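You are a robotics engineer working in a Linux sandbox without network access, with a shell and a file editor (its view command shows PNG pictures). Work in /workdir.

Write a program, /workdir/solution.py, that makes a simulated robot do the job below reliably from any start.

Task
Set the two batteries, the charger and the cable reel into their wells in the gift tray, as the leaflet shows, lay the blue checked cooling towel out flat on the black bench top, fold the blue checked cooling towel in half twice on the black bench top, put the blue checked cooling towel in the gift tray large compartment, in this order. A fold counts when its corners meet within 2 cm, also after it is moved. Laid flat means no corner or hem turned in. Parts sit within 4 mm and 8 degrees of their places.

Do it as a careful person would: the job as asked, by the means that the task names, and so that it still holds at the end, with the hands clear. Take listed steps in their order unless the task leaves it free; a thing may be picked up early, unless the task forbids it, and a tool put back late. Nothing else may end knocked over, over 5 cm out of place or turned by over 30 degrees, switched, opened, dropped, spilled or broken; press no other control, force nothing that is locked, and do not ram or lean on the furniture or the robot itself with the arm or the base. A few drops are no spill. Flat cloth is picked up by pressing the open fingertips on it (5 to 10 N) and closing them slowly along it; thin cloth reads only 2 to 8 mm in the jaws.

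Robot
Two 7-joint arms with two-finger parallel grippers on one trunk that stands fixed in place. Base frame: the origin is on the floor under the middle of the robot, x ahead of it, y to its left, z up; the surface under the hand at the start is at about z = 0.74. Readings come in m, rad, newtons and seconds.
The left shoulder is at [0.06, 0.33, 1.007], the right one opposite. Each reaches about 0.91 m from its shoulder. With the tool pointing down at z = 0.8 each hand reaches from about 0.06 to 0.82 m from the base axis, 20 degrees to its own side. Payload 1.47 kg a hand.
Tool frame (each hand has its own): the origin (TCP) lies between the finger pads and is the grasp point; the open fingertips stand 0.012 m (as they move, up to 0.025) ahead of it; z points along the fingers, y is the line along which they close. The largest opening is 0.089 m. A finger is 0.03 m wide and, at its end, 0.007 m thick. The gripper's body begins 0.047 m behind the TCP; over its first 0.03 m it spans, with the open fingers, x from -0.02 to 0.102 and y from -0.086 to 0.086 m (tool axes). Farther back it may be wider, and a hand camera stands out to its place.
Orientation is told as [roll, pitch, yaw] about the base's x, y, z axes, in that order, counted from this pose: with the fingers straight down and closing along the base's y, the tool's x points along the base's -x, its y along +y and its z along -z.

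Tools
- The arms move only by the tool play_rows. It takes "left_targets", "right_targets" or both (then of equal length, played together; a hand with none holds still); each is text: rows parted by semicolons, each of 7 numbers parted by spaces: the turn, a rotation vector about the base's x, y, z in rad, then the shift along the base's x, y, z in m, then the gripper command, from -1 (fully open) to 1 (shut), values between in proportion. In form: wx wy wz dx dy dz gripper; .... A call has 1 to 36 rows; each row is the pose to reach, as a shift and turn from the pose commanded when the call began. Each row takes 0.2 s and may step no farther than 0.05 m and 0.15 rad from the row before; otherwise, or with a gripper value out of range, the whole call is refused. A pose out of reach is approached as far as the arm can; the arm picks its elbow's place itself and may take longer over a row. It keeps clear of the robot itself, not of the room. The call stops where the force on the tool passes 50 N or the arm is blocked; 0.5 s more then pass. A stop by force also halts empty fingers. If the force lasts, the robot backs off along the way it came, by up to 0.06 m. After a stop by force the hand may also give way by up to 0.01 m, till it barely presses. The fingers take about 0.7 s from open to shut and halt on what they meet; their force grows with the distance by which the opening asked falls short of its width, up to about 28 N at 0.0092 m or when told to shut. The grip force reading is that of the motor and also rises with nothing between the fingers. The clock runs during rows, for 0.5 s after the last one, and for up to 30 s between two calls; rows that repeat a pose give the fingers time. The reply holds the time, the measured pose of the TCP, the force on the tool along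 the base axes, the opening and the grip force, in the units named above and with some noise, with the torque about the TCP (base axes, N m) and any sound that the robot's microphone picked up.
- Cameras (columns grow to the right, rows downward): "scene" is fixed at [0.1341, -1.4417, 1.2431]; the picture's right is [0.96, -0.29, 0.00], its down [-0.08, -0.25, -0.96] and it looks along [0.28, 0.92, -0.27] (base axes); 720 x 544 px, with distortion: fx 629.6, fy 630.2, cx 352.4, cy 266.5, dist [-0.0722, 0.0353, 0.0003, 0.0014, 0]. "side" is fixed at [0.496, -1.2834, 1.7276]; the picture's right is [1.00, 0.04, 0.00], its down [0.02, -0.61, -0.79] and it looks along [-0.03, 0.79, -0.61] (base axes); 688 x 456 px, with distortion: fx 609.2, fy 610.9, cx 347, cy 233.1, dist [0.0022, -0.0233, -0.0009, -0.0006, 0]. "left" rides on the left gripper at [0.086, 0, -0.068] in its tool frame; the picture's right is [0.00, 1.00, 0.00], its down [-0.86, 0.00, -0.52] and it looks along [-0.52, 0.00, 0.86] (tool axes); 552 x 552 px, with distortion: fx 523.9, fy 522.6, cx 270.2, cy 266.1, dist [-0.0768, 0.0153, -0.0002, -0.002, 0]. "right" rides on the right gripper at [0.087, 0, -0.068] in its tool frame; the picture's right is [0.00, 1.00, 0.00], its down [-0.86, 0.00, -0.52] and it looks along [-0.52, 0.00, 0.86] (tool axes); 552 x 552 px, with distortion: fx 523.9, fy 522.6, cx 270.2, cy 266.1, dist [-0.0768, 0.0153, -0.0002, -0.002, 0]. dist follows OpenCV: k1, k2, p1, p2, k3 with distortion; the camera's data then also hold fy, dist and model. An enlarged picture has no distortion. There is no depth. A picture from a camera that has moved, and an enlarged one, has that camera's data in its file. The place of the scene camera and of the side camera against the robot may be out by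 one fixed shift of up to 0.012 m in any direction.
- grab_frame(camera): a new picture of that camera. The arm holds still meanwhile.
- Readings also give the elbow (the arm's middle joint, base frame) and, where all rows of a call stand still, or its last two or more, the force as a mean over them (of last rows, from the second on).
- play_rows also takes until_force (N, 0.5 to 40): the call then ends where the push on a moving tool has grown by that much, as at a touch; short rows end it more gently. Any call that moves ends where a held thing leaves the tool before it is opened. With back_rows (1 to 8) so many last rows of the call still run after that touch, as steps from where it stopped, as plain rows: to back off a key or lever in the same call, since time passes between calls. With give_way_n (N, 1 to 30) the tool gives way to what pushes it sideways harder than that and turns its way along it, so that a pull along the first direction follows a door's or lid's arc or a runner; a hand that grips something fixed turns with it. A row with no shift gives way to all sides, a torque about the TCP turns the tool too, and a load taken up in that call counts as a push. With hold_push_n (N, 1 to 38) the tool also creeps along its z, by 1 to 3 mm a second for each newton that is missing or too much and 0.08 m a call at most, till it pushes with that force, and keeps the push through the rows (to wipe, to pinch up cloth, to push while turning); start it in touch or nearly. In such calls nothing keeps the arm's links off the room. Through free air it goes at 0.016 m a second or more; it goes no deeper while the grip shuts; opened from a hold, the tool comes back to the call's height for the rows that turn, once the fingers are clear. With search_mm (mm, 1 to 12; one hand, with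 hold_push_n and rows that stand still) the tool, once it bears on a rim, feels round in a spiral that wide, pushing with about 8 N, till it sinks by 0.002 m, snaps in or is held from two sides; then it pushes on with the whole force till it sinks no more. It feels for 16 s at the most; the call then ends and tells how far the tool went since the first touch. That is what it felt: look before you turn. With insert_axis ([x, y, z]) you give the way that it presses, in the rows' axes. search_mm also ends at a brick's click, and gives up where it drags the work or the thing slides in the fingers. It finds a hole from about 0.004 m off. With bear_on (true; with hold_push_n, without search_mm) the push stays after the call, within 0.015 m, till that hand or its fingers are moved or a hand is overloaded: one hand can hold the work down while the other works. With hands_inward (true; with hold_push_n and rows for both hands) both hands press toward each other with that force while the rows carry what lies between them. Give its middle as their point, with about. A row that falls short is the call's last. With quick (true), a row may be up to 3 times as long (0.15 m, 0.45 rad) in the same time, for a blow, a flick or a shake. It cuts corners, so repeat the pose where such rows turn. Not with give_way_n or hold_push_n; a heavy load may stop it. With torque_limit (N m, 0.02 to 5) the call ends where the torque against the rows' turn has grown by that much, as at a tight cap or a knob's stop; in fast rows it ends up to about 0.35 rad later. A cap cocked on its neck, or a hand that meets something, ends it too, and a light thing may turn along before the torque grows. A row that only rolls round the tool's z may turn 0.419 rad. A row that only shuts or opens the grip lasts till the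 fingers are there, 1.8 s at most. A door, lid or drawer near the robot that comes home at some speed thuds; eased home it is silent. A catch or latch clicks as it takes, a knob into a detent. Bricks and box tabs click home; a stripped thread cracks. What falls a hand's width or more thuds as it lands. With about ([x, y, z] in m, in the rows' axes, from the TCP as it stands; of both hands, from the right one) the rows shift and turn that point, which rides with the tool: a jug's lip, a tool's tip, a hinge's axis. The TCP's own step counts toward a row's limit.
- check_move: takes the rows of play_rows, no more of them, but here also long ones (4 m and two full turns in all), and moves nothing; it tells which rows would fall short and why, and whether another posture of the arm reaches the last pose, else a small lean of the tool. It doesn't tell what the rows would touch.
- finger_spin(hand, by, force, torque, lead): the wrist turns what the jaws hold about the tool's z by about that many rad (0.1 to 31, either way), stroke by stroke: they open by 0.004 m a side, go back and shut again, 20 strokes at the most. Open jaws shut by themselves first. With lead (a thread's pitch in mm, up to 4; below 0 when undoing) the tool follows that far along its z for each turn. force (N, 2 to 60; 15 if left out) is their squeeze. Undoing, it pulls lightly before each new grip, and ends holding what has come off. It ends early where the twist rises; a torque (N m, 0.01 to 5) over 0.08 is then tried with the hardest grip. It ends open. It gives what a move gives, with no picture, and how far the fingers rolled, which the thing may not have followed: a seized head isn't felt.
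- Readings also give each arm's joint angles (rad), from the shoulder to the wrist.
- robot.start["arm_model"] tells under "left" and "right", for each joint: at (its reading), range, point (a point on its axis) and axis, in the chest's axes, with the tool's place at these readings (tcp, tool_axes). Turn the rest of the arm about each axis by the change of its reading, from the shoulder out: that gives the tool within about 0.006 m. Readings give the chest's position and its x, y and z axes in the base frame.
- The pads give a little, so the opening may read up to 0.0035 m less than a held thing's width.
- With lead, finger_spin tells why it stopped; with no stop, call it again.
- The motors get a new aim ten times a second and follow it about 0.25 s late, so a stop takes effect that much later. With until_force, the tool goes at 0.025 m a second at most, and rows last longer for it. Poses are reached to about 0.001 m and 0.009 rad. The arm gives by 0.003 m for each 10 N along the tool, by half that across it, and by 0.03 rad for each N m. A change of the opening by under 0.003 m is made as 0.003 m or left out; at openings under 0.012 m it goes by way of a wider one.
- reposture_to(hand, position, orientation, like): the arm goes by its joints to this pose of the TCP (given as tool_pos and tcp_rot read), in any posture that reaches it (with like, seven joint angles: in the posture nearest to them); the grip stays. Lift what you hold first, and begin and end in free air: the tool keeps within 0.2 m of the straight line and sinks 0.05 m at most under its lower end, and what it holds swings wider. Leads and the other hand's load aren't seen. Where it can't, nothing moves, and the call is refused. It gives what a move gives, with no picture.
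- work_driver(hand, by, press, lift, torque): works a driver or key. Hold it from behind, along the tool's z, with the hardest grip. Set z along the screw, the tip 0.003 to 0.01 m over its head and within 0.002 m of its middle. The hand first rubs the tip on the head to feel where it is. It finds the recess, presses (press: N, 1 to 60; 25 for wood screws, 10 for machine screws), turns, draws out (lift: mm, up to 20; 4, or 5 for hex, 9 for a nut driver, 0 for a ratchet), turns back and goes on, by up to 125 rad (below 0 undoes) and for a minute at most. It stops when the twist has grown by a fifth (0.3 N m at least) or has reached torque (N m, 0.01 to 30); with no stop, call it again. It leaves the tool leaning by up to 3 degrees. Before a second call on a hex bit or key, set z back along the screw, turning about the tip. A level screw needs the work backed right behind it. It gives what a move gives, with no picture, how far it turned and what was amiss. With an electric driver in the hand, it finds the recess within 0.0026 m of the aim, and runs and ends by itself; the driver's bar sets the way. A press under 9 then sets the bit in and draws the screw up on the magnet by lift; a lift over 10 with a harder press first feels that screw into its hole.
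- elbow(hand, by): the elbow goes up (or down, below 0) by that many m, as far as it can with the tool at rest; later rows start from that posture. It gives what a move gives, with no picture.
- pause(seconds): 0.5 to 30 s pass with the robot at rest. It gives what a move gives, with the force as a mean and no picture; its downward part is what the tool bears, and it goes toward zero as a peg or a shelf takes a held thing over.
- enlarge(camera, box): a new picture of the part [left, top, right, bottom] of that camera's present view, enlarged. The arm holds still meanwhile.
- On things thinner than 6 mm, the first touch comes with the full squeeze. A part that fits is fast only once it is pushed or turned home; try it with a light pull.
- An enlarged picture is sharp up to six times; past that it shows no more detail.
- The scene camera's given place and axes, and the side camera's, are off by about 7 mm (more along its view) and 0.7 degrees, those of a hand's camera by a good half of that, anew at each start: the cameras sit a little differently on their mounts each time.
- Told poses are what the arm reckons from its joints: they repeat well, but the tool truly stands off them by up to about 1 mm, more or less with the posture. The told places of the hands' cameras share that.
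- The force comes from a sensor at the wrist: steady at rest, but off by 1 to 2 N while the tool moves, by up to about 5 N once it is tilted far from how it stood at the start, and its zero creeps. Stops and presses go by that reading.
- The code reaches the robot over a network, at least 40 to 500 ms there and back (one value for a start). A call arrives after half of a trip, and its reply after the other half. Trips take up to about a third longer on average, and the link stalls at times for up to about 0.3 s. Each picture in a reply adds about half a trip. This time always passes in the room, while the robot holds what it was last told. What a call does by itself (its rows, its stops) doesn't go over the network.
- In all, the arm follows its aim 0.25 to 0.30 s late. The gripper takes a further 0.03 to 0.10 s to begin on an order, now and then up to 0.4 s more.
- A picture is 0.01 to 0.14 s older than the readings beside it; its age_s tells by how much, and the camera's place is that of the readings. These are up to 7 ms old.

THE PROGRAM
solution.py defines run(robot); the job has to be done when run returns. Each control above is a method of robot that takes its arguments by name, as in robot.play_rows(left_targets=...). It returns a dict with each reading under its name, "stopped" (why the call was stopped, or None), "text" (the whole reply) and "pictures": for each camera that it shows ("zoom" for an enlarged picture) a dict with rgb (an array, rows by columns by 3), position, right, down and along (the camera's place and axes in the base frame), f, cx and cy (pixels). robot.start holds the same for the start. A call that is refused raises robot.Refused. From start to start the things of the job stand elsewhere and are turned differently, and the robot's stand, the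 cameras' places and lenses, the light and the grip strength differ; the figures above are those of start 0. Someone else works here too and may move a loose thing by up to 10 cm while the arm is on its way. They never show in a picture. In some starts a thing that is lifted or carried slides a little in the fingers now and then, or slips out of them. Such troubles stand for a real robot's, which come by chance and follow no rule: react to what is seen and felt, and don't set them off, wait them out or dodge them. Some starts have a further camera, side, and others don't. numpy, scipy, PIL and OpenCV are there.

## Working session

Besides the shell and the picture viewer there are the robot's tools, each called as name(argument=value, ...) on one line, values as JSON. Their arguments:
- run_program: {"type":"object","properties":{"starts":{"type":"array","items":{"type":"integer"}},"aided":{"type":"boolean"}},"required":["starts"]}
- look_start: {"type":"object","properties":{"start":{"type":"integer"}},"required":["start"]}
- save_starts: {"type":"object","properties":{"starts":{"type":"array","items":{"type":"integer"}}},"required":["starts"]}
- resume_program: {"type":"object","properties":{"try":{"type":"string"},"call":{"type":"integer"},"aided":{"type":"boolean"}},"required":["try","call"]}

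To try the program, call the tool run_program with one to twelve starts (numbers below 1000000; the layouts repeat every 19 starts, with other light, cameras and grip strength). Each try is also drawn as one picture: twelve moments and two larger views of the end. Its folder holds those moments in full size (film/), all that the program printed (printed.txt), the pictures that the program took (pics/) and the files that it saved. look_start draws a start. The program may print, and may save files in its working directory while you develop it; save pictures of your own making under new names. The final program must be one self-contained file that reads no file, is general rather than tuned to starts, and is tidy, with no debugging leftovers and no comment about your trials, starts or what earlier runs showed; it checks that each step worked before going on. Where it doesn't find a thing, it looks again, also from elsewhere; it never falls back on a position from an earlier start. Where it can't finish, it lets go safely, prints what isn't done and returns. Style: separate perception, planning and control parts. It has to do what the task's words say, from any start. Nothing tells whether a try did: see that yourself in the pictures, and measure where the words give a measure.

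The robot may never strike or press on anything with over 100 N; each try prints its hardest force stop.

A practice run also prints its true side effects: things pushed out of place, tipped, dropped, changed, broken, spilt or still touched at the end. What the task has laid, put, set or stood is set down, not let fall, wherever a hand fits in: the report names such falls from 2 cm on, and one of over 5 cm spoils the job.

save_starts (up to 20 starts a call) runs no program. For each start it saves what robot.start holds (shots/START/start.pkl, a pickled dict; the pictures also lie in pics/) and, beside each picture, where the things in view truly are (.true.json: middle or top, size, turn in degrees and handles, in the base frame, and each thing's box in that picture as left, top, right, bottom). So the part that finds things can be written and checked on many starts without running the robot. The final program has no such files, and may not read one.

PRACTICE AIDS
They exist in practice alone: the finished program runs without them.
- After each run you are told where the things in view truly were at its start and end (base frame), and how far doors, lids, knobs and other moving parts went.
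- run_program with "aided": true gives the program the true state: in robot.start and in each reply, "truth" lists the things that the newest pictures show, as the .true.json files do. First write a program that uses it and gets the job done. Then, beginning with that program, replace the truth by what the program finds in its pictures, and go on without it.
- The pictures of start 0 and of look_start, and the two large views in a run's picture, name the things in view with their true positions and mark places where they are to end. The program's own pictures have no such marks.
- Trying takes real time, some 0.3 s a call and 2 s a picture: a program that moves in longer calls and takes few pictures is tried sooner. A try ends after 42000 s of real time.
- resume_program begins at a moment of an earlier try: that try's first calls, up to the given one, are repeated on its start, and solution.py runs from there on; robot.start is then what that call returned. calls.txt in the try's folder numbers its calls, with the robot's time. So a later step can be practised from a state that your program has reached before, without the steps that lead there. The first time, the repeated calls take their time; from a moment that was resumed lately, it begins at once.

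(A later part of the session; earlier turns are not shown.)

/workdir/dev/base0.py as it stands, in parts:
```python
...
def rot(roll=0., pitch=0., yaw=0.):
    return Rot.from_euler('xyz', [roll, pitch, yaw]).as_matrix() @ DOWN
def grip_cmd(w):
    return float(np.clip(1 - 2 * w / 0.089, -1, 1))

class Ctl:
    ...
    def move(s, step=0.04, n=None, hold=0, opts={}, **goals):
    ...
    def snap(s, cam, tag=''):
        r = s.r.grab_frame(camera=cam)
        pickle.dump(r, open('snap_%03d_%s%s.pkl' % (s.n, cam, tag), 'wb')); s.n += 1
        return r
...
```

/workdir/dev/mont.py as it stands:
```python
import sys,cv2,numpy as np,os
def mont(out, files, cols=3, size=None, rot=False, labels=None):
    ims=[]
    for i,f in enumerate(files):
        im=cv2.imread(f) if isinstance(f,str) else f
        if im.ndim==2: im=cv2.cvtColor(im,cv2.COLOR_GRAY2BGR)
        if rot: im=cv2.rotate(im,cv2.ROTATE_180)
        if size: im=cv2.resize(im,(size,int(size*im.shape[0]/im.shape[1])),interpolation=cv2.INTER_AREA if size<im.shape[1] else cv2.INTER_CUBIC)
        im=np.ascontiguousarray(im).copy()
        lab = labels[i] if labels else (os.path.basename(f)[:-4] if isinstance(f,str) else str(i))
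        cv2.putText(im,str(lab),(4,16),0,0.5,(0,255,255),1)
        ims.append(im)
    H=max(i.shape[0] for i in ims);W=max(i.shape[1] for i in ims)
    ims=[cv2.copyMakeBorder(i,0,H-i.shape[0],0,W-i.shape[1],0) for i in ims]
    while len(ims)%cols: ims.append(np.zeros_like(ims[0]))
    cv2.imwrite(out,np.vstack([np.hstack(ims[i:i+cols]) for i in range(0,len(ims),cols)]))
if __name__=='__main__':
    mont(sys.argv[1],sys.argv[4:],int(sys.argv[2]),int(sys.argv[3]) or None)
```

View /workdir/v/a.jpg

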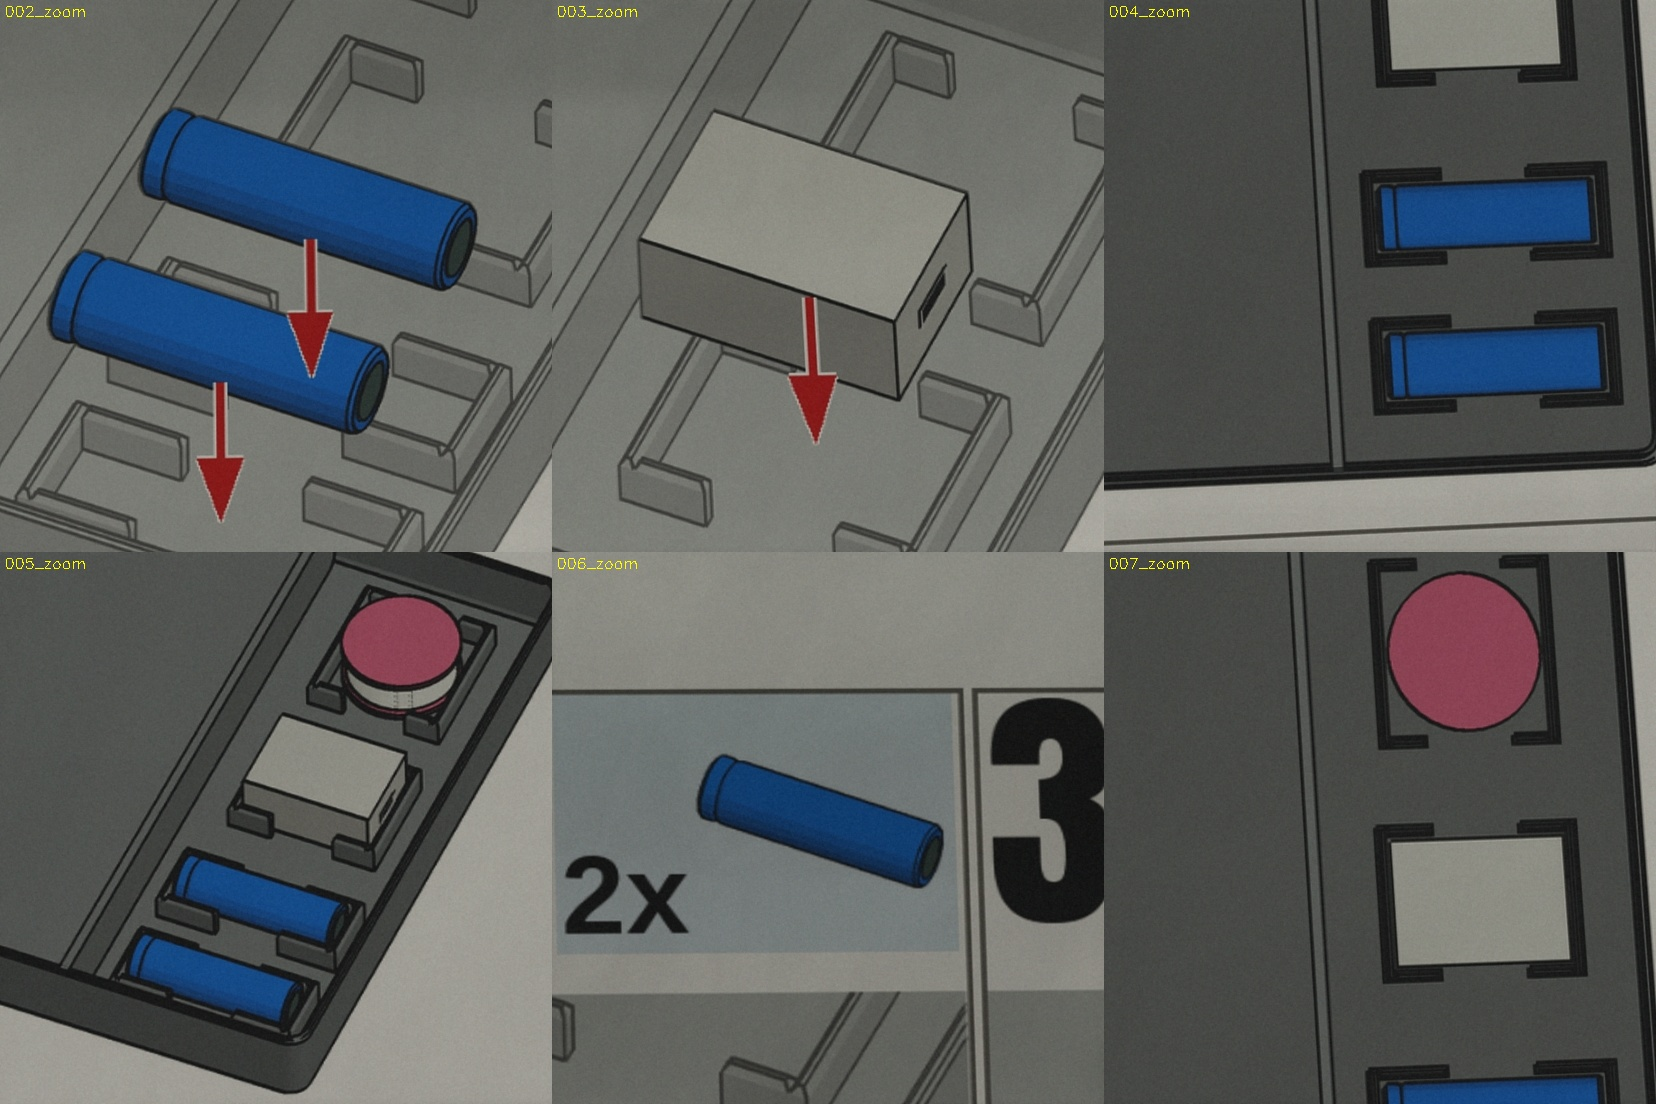

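View /workdir/v/b.jpg

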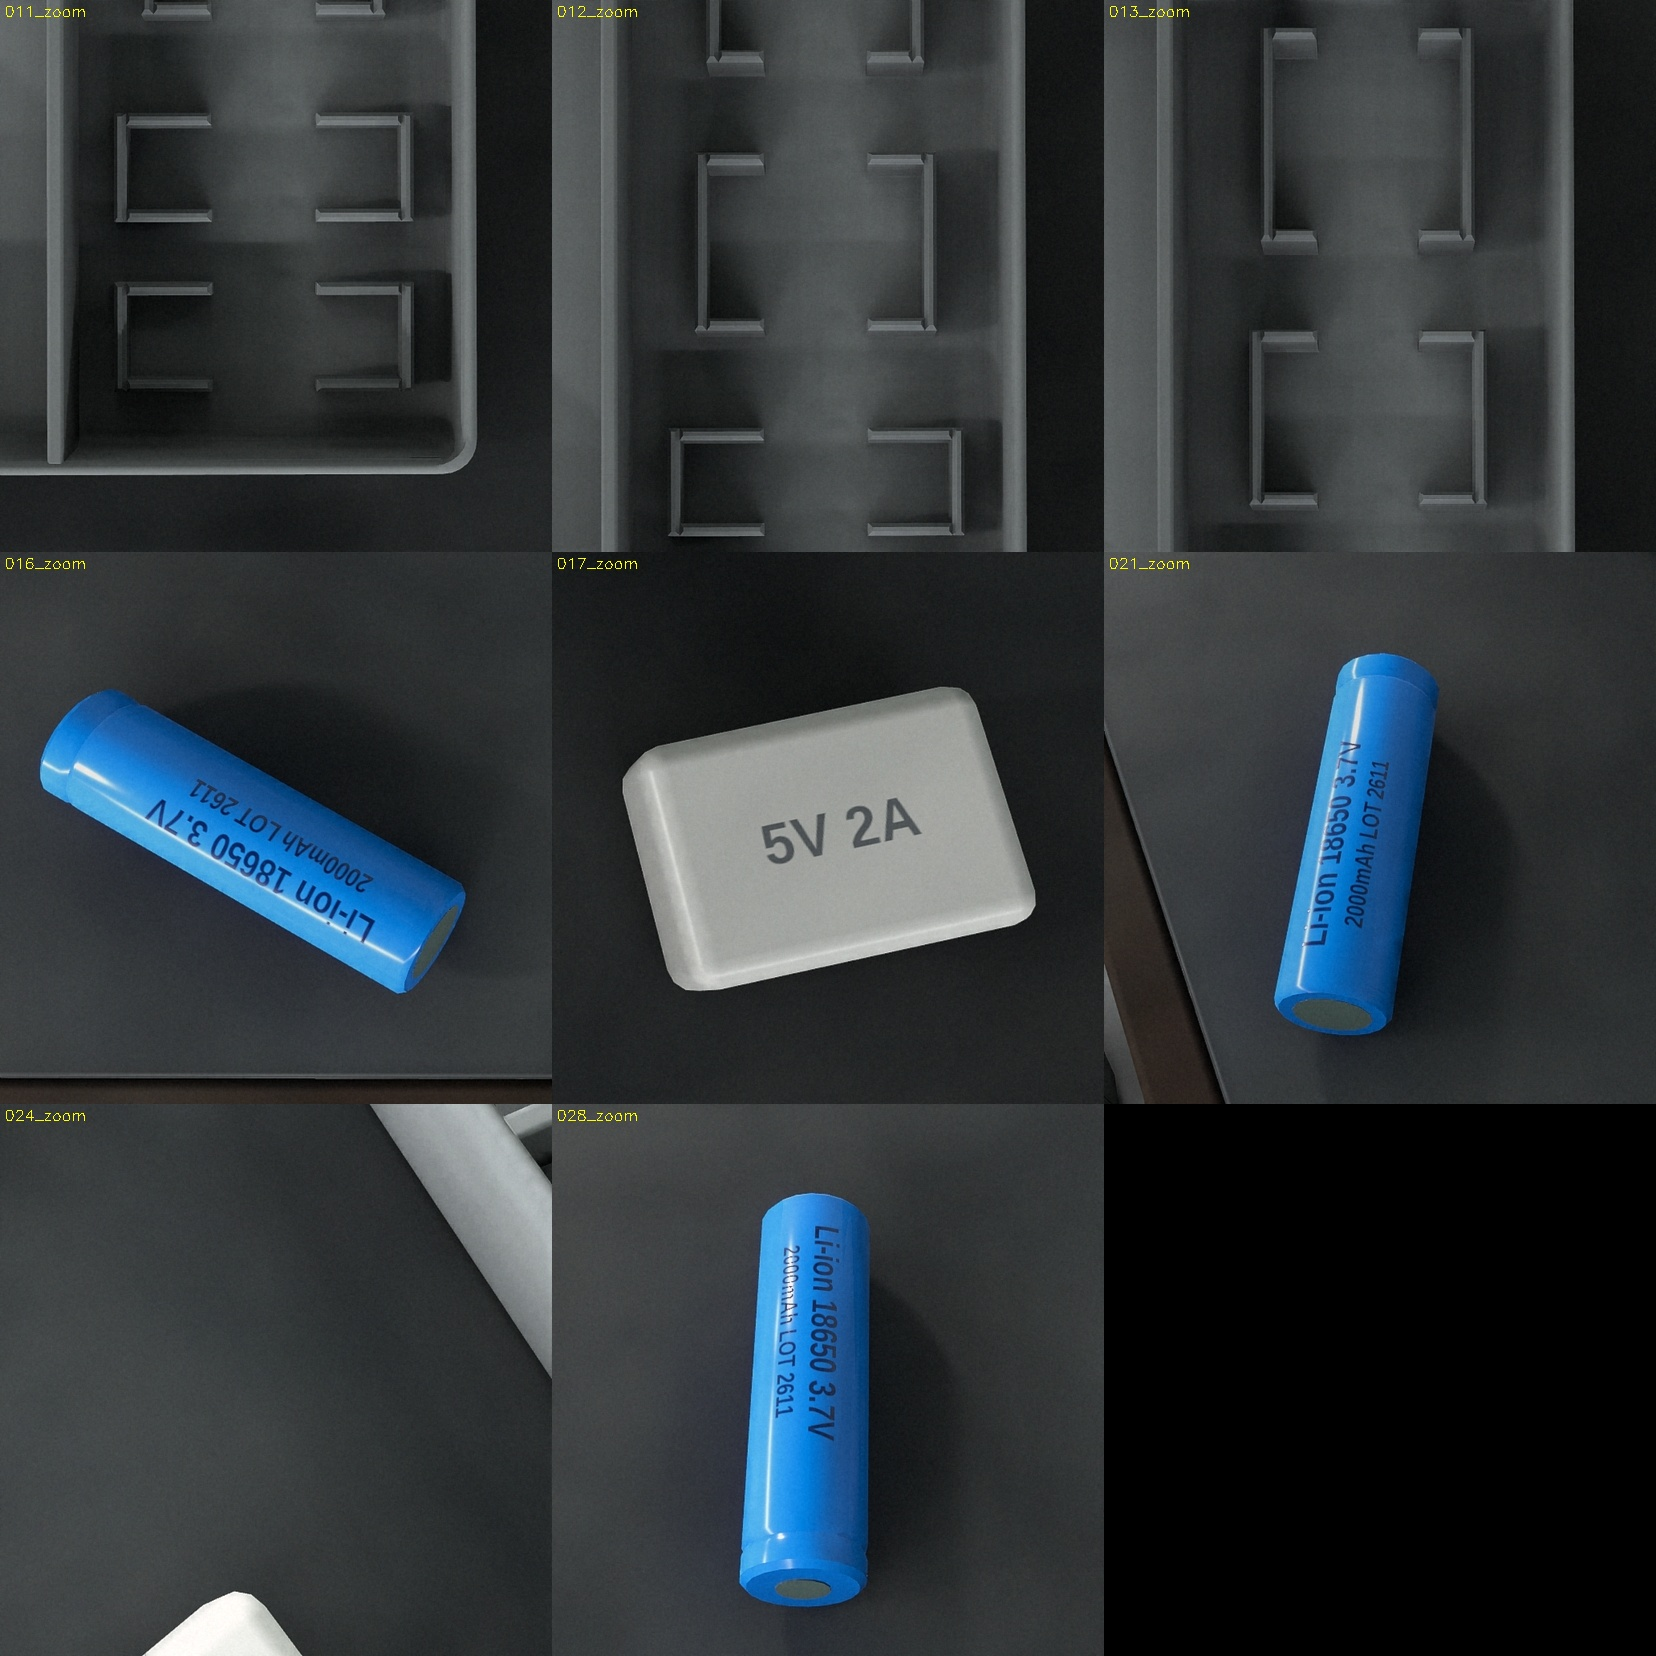

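```bash
cd /workdir
cat >> dev/base0.py <<'EOF'
def towel(r):
    return [t for t in r.get('truth', []) if 'towel' in t['name']]
def rd(c, h):
    r = c.last
    print(h, 't', r['clock'], 'p', r[h + '_tool_pos'], 'rot', r[h + '_tcp_rot'], 'F', r[h + '_force'], 'open', r[h + '_opening'], 'gf', r[h + '_grip_force'], 'real %.1f' % (time.time() - T0))
T0 = time.time()
EOF
cat > dev/e1.py <<'EOF'
def run(robot):
    c = Ctl(robot); h='left'
    r = c.move(left=([0.55, 0.33, 1.0], rot(0, 0.54, 0), None))
    c.snap(h)
    cs = np.array(towel(robot.start)[0]['own_corners'])
    p = cs[3] + [-0.015,-0.01,0]
    r = c.move(left=([p[0], p[1], 0.85], rot(0, 0, 0.2), grip_cmd(0.035)),hold=2); rd(c,h)
    c.snap(h)
    r = c.move(left=([p[0], p[1], 0.775], rot(0, 0, 0.2), None)); rd(c,h)
    r = c.move(left=([p[0], p[1], 0.75], rot(0, 0, 0.2), None), n=8, opts=dict(until_force=5)); rd(c,h); print(r['text'])
    c.snap(h)
    r = c.move(left=(None,None,1), n=10, hold=2, opts=dict(hold_push_n=7)); rd(c,h); print(r['text'])
    c.snap(h)
    r = c.move(left=([p[0], p[1], 0.85], None, None), step=0.02); rd(c,h)
    print(towel(c.snap(h)))
    r = c.move(left=([0.5, 0.25, 1.25], None, None), step=0.03); rd(c,h)
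    print(towel(c.snap(h)))
    print(towel(c.snap('scene')))
    c.last=robot.pause(seconds=2); rd(c,h)
    print(towel(c.snap('side')))
    r = c.move(right=([0.5, -0.15, 1.05], rot(0.9,0,0)@np.eye(3), None)); rd(c,'right')
    c.snap('right')
EOF
cat dev/base0.py dev/e1.py > solution.py
```

```text
(no output)
```

run_program(starts=[0], aided=true)

```text
start 0: the program ran to its end; ended at 28 s after 18 calls; force stops 0; side effects: gt towel is still touched; picture: runs/004_start0/film.png
truly, at the start (base frame, m): gift battery middle [0.278, 0.015, 0.749], turned 154.0 degrees; gift battery middle [0.258, -0.27, 0.749], turned -28.0 degrees; charger middle [0.265, -0.406, 0.751], turned -78.0 degrees; cable reel middle [0.434, -0.031, 0.749], turned -34.0 degrees; blue checked cooling towel middle [0.558, 0.331, 0.759], its own corners [[0.511, 0.412, 0.741], [0.466, 0.367, 0.741], [0.682, 0.285, 0.746], [0.694, 0.401, 0.741]], 30% lying open; black bench top top [0.57, 0.03, 0.74], turned 90.0 degrees; gift tray large compartment top [0.46, -0.241, 0.744], turned -90.0 degrees; gift tray middle [0.46, -0.29, 0.755], turned -90.0 degrees; leaflet middle [0.734, -0.309, 0.873], turned -87.0 degrees
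truly, at the end (base frame, m): gift battery middle [0.278, 0.015, 0.749], turned 154.0 degrees; gift battery middle [0.258, -0.27, 0.749], turned -28.0 degrees; charger middle [0.265, -0.406, 0.751], turned -78.0 degrees; cable reel middle [0.434, -0.031, 0.749], turned -34.0 degrees; blue checked cooling towel middle [0.476, 0.249, 1.006], its own corners [[0.52, 0.234, 0.888], [0.414, 0.242, 0.789], [0.466, 0.273, 0.965], [0.501, 0.263, 1.215]], 15% lying open; black bench top top [0.57, 0.03, 0.74], turned 90.0 degrees; gift tray large compartment top [0.46, -0.241, 0.744], turned -90.0 degrees; gift tray middle [0.46, -0.29, 0.755], turned -90.0 degrees; leaflet middle [0.734, -0.309, 0.873], turned -87.0 degrees
: [0.1, -2.8, 7.7]
left_mean force: [0.12, -2.4, 6.54]
left_wrist_torque: [-0.08, 0.09, 0.01]
left_opening: 0.0024
left_grip_force: 28.1
left_joint angles: [-0.258, 0.773, 0.208, 1.538, -0.19, 0.845, -2.932]
left_elbow: [0.2961, 0.381, 1.1811]
right_tool_pos: [0.4255, -0.1826, 1.0048]
right_tcp_rot: [0.0, 0.0, 0.0]
right_force: [0.4, 0.3, 0.5]
right_mean force: [0.37, 0.33, 0.36]
right_wrist_torque: [-0.05, 0.06, -0.01]
right_opening: 0.0888
right_grip_force: 0.0
right_joint angles: [1.428, -0.471, -0.888, 2.201, -0.377, 1.272, -2.429]
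right_elbow: [0.0849, -0.438, 1.2831]
left joints allow a turn about the tool's z of: [0.524, -6.283]
chest position: [-0.0001, -0.0001, 1.007]
chest axes: [[1.0, 0.0, 0.0002], [0.0, 1.0, 0.0002], [-0.0002, -0.0002, 1.0]]
left t 15.9 p [0.6764, 0.3933, 0.8438] rot [0.004, 0.002, 0.195] F [0.1, -0.1, -0.3] open 0.0024 gf 27.8 real 35.1
[{'name': 'blue checked cooling towel', 'centre': [0.558, 0.332, 0.764], 'corners': [[0.455, 0.31, 0.746], [0.662, 0.244, 0.753], [0.704, 0.376, 0.788], [0.484, 0.41, 0.747]], 'top_z': 0.83, 'own_corners': [[0.511, 0.412, 0.741], [0.466, 0.367, 0.741], [0.682, 0.285, 0.746], [0.679, 0.401, 0.806]], 'lies_open': 0.3}]
left t 20.3 p [0.4998, 0.2499, 1.2508] rot [0.004, 0.0, 0.193] F [0.3, -0.2, -0.4] open 0.0024 gf 27.6 real 53.4
[{'name': 'blue checked cooling towel', 'centre': [0.484, 0.247, 1.006], 'corners': [[0.426, 0.297, 0.848], [0.433, 0.187, 0.812], [0.574, 0.215, 0.954], [0.536, 0.315, 0.888]], 'top_z': 1.237, 'own_corners': [[0.555, 0.276, 0.893], [0.417, 0.203, 0.79], [0.482, 0.269, 0.964], [0.501, 0.263, 1.216]], 'lies_open': 0.16}]
[{'name': 'blue checked cooling towel', 'centre': [0.475, 0.246, 1.005], 'corners': [[0.394, 0.286, 0.845], [0.518, 0.177, 0.893], [0.568, 0.23, 0.952], [0.406, 0.306, 0.86]], 'top_z': 1.237, 'own_corners': [[0.498, 0.243, 0.886], [0.433, 0.217, 0.787], [0.439, 0.253, 0.97], [0.501, 0.263, 1.215]], 'lies_open': 0.13}]
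left t 23.8 p [0.4999, 0.2501, 1.2504] rot [0.004, 0.0, 0.193] F [0.1, -0.1, -0.3] open 0.0024 gf 28.2 real 67.9
[{'name': 'blue checked cooling towel', 'centre': [0.476, 0.249, 1.006], 'corners': [[0.427, 0.325, 0.846], [0.458, 0.172, 0.881], [0.55, 0.193, 0.955], [0.449, 0.334, 0.86]], 'top_z': 1.237, 'own_corners': [[0.517, 0.23, 0.888], [0.414, 0.246, 0.789], [0.466, 0.274, 0.965], [0.501, 0.263, 1.215]], 'lies_open': 0.15}]
right t 27.0 p [0.4991, -0.1496, 1.0501] rot [0.899, 0.002, 0.0] F [0.7, -0.4, -0.3] open 0.0888 gf 0.1 real 79.3
```

```bash
cd /workdir; grep -E "^left t|^right t|stopped|mean|sound|heard" runs/004_start0/printed.txt; python3 -c "
import sys; sys.path.insert(0,'dev')
from mont import mont
import glob
f=sorted(glob.glob('runs/004_start0/pics/*.png'))[4:]
mont('v/a.jpg',f,3,size=552,rot=False)
"
```

```text
left t 6.2 p [0.6785, 0.3918, 0.8502] rot [-0.005, 0.002, 0.203] F [0.1, -0.2, -0.3] open 0.0348 gf 0.2 real 4.6
left t 7.7 p [0.6796, 0.3909, 0.7749] rot [0.003, 0.0, 0.202] F [0.2, -0.5, 0.5] open 0.0348 gf 0.0 real 7.1
stopped stopped in row 5 (left hand): the force on the tool changed by as much as was asked; the commanded pose now lies on the row's line, as far along as the tool got
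left t 9.5 p [0.6799, 0.3912, 0.7665] rot [0.002, -0.002, 0.201] F [-0.1, 0.0, 0.7] open 0.0348 gf 0.0 real 11.2
stopped in row 5 (left hand): the force on the tool changed by as much as was asked; the commanded pose now lies on the row's line, as far along as the tool got
left t 13.8 p [0.6815, 0.3889, 0.7663] rot [-0.001, -0.005, 0.194] F [0.1, -2.8, 7.7] open 0.0024 gf 28.1 real 26.5
left_mean force: [0.12, -2.4, 6.54]
right_mean force: [0.37, 0.33, 0.36]
left t 15.9 p [0.6764, 0.3933, 0.8438] rot [0.004, 0.002, 0.195] F [0.1, -0.1, -0.3] open 0.0024 gf 27.8 real 35.1
left t 20.3 p [0.4998, 0.2499, 1.2508] rot [0.004, 0.0, 0.193] F [0.3, -0.2, -0.4] open 0.0024 gf 27.6 real 53.4
left t 23.8 p [0.4999, 0.2501, 1.2504] rot [0.004, 0.0, 0.193] F [0.1, -0.1, -0.3] open 0.0024 gf 28.2 real 67.9
right t 27.0 p [0.4991, -0.1496, 1.0501] rot [0.899, 0.002, 0.0] F [0.7, -0.4, -0.3] open 0.0888 gf 0.1 real 79.3
```

View /workdir/v/a.jpg

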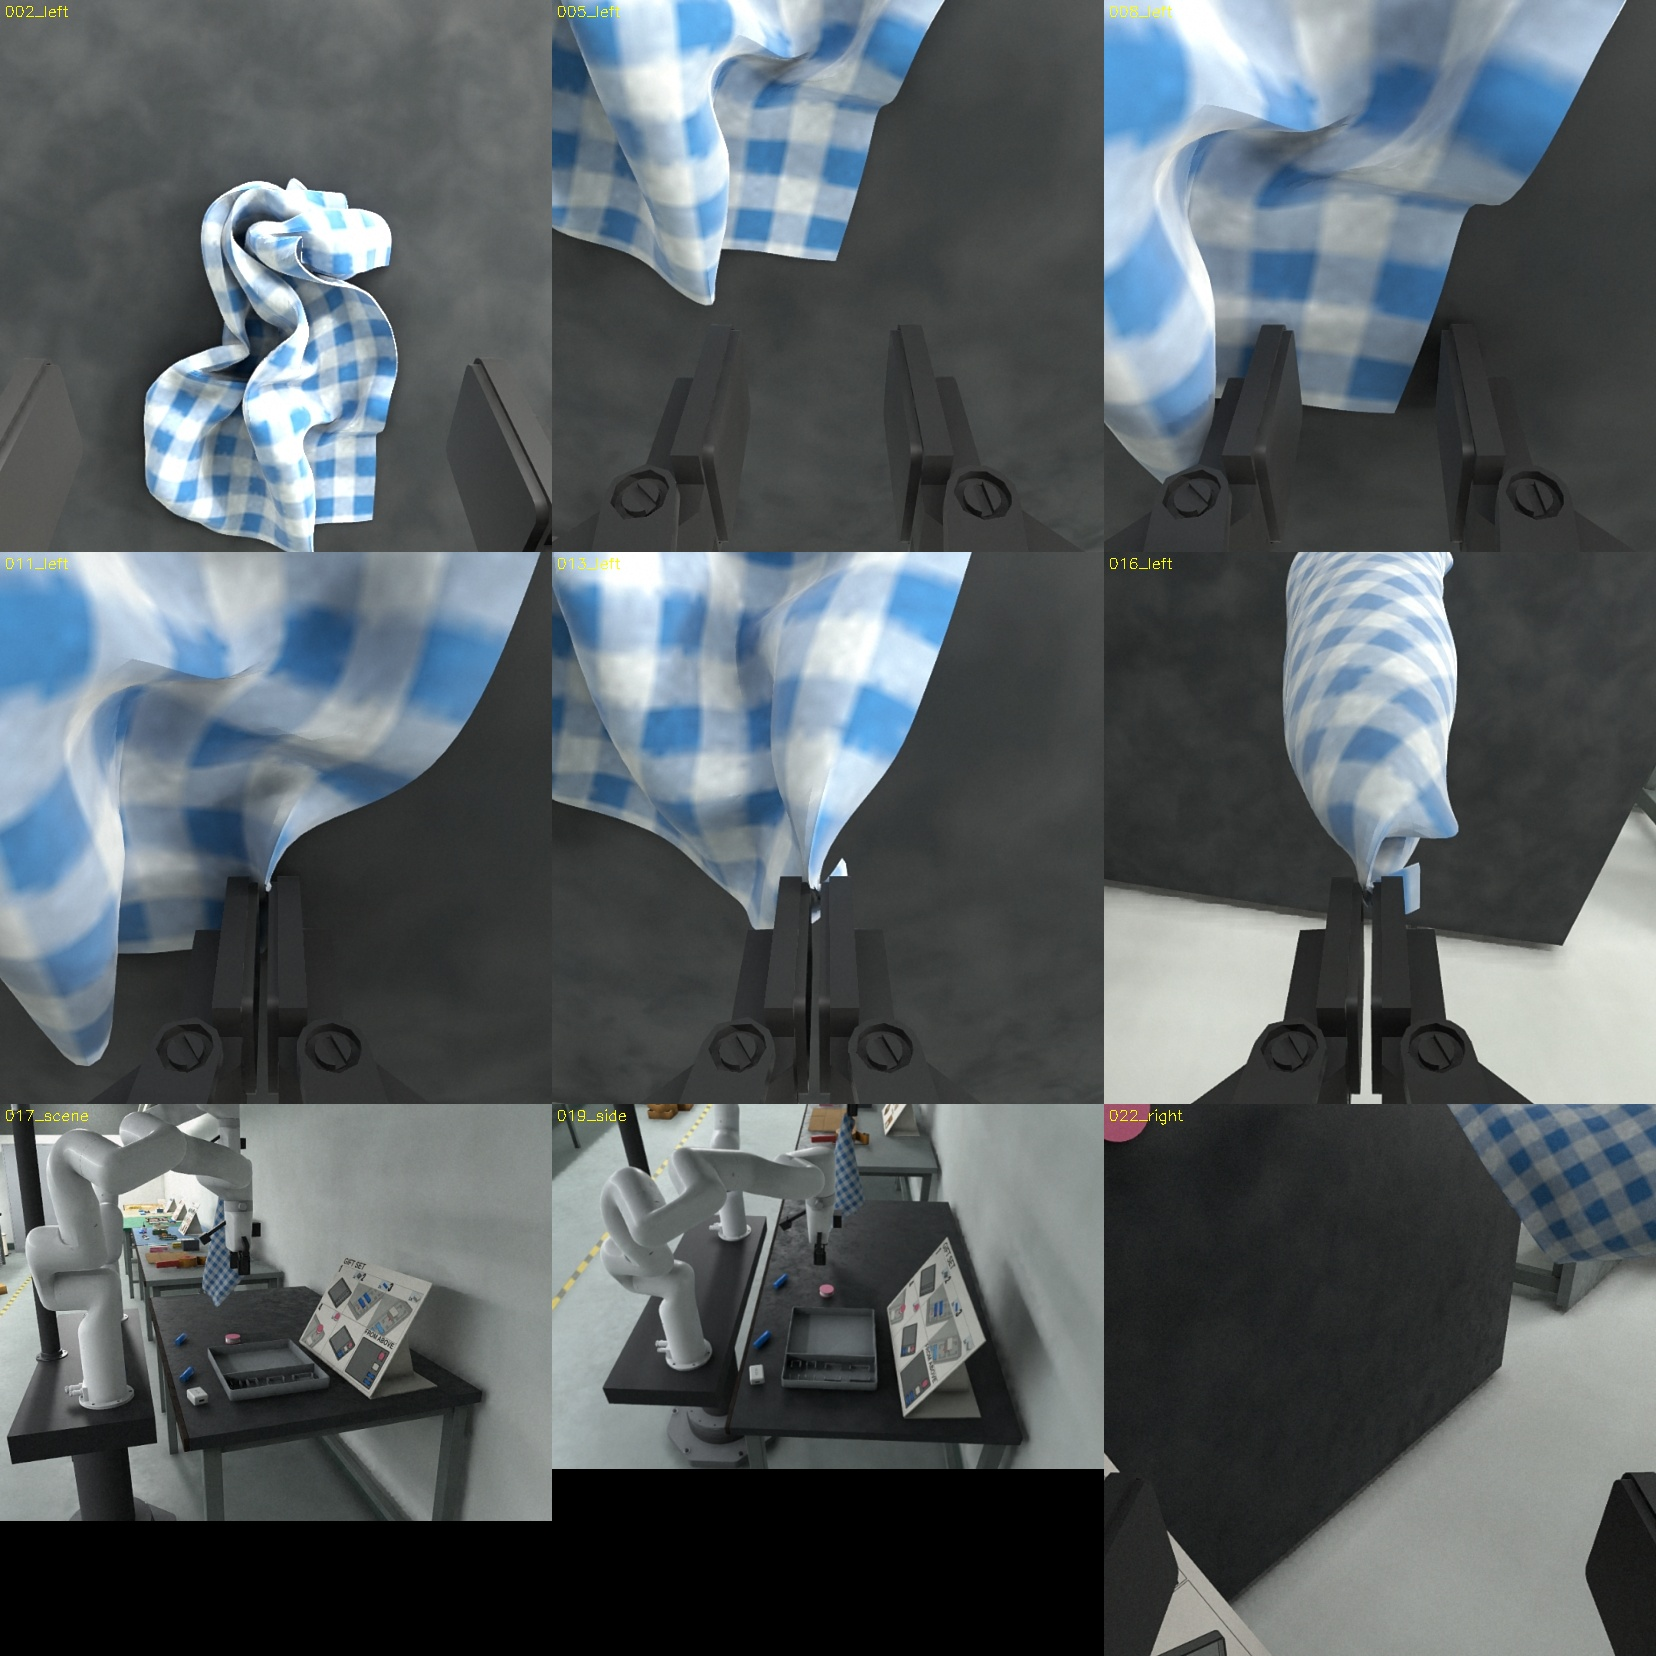

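```bash
cd /workdir; cat > dev/a_head.py <<'EOF'
import itertools
import math
from dataclasses import dataclass, replace

import cv2
import numpy as np
from scipy import ndimage
from scipy.optimize import least_squares
from scipy.spatial.transform import Rotation

HANDS = ("left", "right")
FULL_OPENING = 0.089
TOOL_DOWN = np.diag([-1.0, 1.0, -1.0])
SHOULDER = {"left": np.array([0.06, 0.33]), "right": np.array([0.06, -0.33])}
UP = np.array([0.0, 0.0, 1.0])


def unit(v):
    v = np.asarray(v, float)
    return v / max(np.linalg.norm(v), 1e-12)


def heading(angle):
    return np.array([math.cos(angle), math.sin(angle)])


def angle_of(v):
    return math.atan2(v[1], v[0])


def wrap(angle, around=0.0, period=2 * math.pi):
    """The equivalent of an angle that lies nearest to `around`."""
    return around + (angle - around + period / 2) % period - period / 2


def left_of(v):
    return np.array([-v[1], v[0]])


def at_height(xy, z):
    return np.array([xy[0], xy[1], z])


@dataclass
class Pose:
    """A hand's state: TCP, turn about the vertical (not wrapped), lean and jaw opening.

    `lean` points the way the wrist is tipped away from the TCP; its length is the angle."""
    p: np.ndarray
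    yaw: float
    lean: np.ndarray = (0.0, 0.0)
    opening: float = FULL_OPENING

    def __post_init__(self):
        self.p = np.array(self.p, float)
        self.lean = np.array(self.lean, float)

    @property
    def axes(self):
        tip = Rotation.from_rotvec([-self.lean[1], self.lean[0], 0.0])
        return (tip * Rotation.from_rotvec([0.0, 0.0, self.yaw])).as_matrix() @ TOOL_DOWN

    @staticmethod
    def from_axes(p, axes, near_yaw, opening):
        back = -axes[:, 2]
        lean = unit(back[:2]) * math.acos(np.clip(back[2], -1, 1))
        upright = Rotation.from_rotvec([lean[1], -lean[0], 0.0]).as_matrix() @ axes
        return Pose(p, wrap(angle_of(-upright[:2, 0]), near_yaw), lean, opening)

    def but(self, **changes):
        return replace(self, **changes)

    def shifted(self, shift):
        return replace(self, p=self.p + shift)

    def at_z(self, z):
        return replace(self, p=at_height(self.p, z))

    def toward(self, other, share):
        def mix(a, b):
            return a + (b - a) * share
        return Pose(mix(self.p, other.p), mix(self.yaw, other.yaw), mix(self.lean, other.lean),
                    mix(self.opening, other.opening))

    def turn_to(self, other):
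        return abs(other.yaw - self.yaw) + np.linalg.norm(other.lean - self.lean)

EOF
cat > dev/c_ctl.py <<'EOF'
class Arms:
    """Moves the hands through poses and keeps the newest readings."""

    def __init__(self, robot):
        self.robot = robot
        self.reading = robot.start
        self.pose = {}
        for hand in HANDS:
            self.pose[hand] = Pose(np.zeros(3), 0.0, opening=robot.start[hand + "_opening"])
        self._take(robot.start)

    def _take(self, reply):
        self.reading = reply
        for hand, old in self.pose.items():
            axes = Rotation.from_euler("xyz", reply[hand + "_tcp_rot"]).as_matrix() @ TOOL_DOWN
            self.pose[hand] = Pose.from_axes(reply[hand + "_tool_pos"], axes, old.yaw, old.opening)

    def opening(self, hand):
        return self.reading[hand + "_opening"]

    def force(self, hand):
        return np.array(self.reading.get(hand + "_mean force", self.reading[hand + "_force"]))

    def _rows(self, hand, poses):
        start = self.pose[hand]
        rows = []
        for pose in poses:
            turn = Rotation.from_matrix(pose.axes @ start.axes.T).as_rotvec()
            grip = np.clip(1 - 2 * pose.opening / FULL_OPENING, -1, 1)
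            rows.append(" ".join("%.5f" % v for v in (*turn, *(pose.p - start.p), grip)))
        return "; ".join(rows)

    def _sample(self, paths, step, turn, jaw):
        """Cuts the hands' waypoint lists into rows of equal number."""
        rows = {hand: [] for hand in paths}
        last = {hand: self.pose[hand] for hand in paths}
        for goals in zip(*paths.values()):
            goals = dict(zip(paths, goals))
            count = max(max(np.linalg.norm(goals[h].p - last[h].p) / step,
                            last[h].turn_to(goals[h]) / turn,
                            abs(goals[h].opening - last[h].opening) / jaw) for h in paths)
            count = max(1, math.ceil(count - 1e-6))
            for hand in paths:
                rows[hand] += [last[hand].toward(goals[hand], (k + 1) / count) for k in range(count)]
            last = goals
        return rows

    def move(self, paths, step=0.04, turn=0.14, jaw=0.03, settle=0, **options):
        """Takes each hand through its waypoints. Returns why it stopped early, or None."""
        paths = {h: [p] if isinstance(p, Pose) else list(p) for h, p in paths.items()}
        rows = self._sample(paths, step, turn, jaw)
        for hand in rows:
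            rows[hand] += [rows[hand][-1]] * settle
        while any(rows.values()):
            count = min(36, len(next(iter(rows.values()))))
            while count > 1 and any(self.pose[h].turn_to(p) > 3.0 for h in rows for p in rows[h][:count]):
                count -= 1
            reply = self.robot.play_rows(
                **{h + "_targets": self._rows(h, rows[h][:count]) for h in rows}, **options)
            for hand in rows:
                old, new = self.pose[hand], rows[hand][count - 1]
                self.pose[hand] = old.but(yaw=(old.yaw + new.yaw) / 2, opening=new.opening)
                rows[hand] = rows[hand][count:]
            self._take(reply)
            if reply["stopped"]:
                return reply["stopped"]
        return None

    def pause(self, seconds):
        self._take(self.robot.pause(seconds=seconds))

EOF
cat > dev/dbg.py <<'EOF'
import time, pickle
T0 = time.time()
CAM_AT = np.array([0.0865, 0, -0.068]); CAM_TILT = 0.544
def view_pose(target, dist, yaw, tilt=CAM_TILT, opening=FULL_OPENING):
    pose = Pose(np.zeros(3), yaw, heading(yaw) * tilt, opening)
    R = pose.axes; along = R @ np.array([-0.5177, 0, 0.8556])
    return pose.but(p=np.array(target) - dist * along - R @ CAM_AT)
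class X(Arms):
    n = 0
    def __init__(s, robot):
        Arms.__init__(s, robot)
        for h, sg in (('left', 1), ('right', -1)):
            j7 = robot.start[h + '_joint angles'][6]
            s.pose[h].yaw = wrap(s.pose[h].yaw, sg * (math.pi - 0.3 + j7))
            if s.opening(h) < 0.012 and robot.start[h + '_grip_force'] > 10: s.pose[h].opening = 0.
    def move(s, paths, **k):
        r = Arms.move(s, paths, **k)
        if r and 'changed by as much' not in r: print('STOP', r)
        return r
    def snap(s, cam, tag=''):
        r = s.robot.grab_frame(camera=cam)
        pic = dict(r['pictures'][cam]); pic['truth'] = r.get('truth'); pic['pose'] = {h: vars(p) for h, p in s.pose.items()}
        pickle.dump(pic, open('snap_%03d_%s%s.pkl' % (s.n, cam, tag), 'wb')); s.n += 1
        t = [t for t in r.get('truth', []) if 'towel' in t['name']]
        if t:
            s.tw = t[0]; s.cs = np.array(t[0]['own_corners'])
            print('  snap', s.n - 1, cam, tag, {k: v for k, v in t[0].items() if k in ('own_corners', 'lies_open', 'top_z') or k not in ('name', 'centre', 'corners')})
        return pic
    def rd(s, tag=''):
        r = s.reading
        print(tag, 't', r['clock'], 'real %.0f' % (time.time() - T0), *[(h[0], r[h + '_tool_pos'], round(s.pose[h].yaw, 2), r[h + '_force'], r[h + '_opening']) for h in HANDS])
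    def pinch(s, spots, opening=0.035, force=7, n=6):
        s.move({h: Pose(at_height(p, 0.80), y, opening=opening) for h, (p, y) in spots.items()})
        s.move({h: s.pose[h].at_z(0.769) for h in spots})
        s.move({h: s.pose[h] for h in spots}, settle=1, hold_push_n=force)
        s.rd('touch')
        s.move({h: s.pose[h].but(opening=0.) for h in spots}, jaw=opening / n, settle=1, hold_push_n=force)
        s.rd('pinched')
EOF
cat > dev/mk.sh <<'EOF'
#!/bin/bash
cd /workdir/dev; cat a_head.py c_ctl.py dbg.py $1 > ../solution.py; python3 -m py_compile ../solution.py
EOF
chmod +x dev/mk.sh
cat > dev/e1.py <<'EOF'
def run(robot):
    a = X(robot)
    t = {t['name']: t for t in robot.start['truth']}
    tw = t['blue checked cooling towel']; cs = np.array(tw['own_corners'])
    c = np.array(tw['centre'])
    a.move({'left': view_pose(at_height(c, 0.74), 0.40, math.pi / 2), 'right': Pose([0.4, -0.25, 1.1], -1.57)})
    a.snap('left')
    print(robot.check_move(left_targets='0 0 0 0.6 0 0 -1')['text'])
    print(robot.check_move(left_targets='0 0 -2.5 0.0 0 0 -1; 0 0 0 0 0 0.1 -1'))
EOF
dev/mk.sh e1.py
```

```text
(no output)
```

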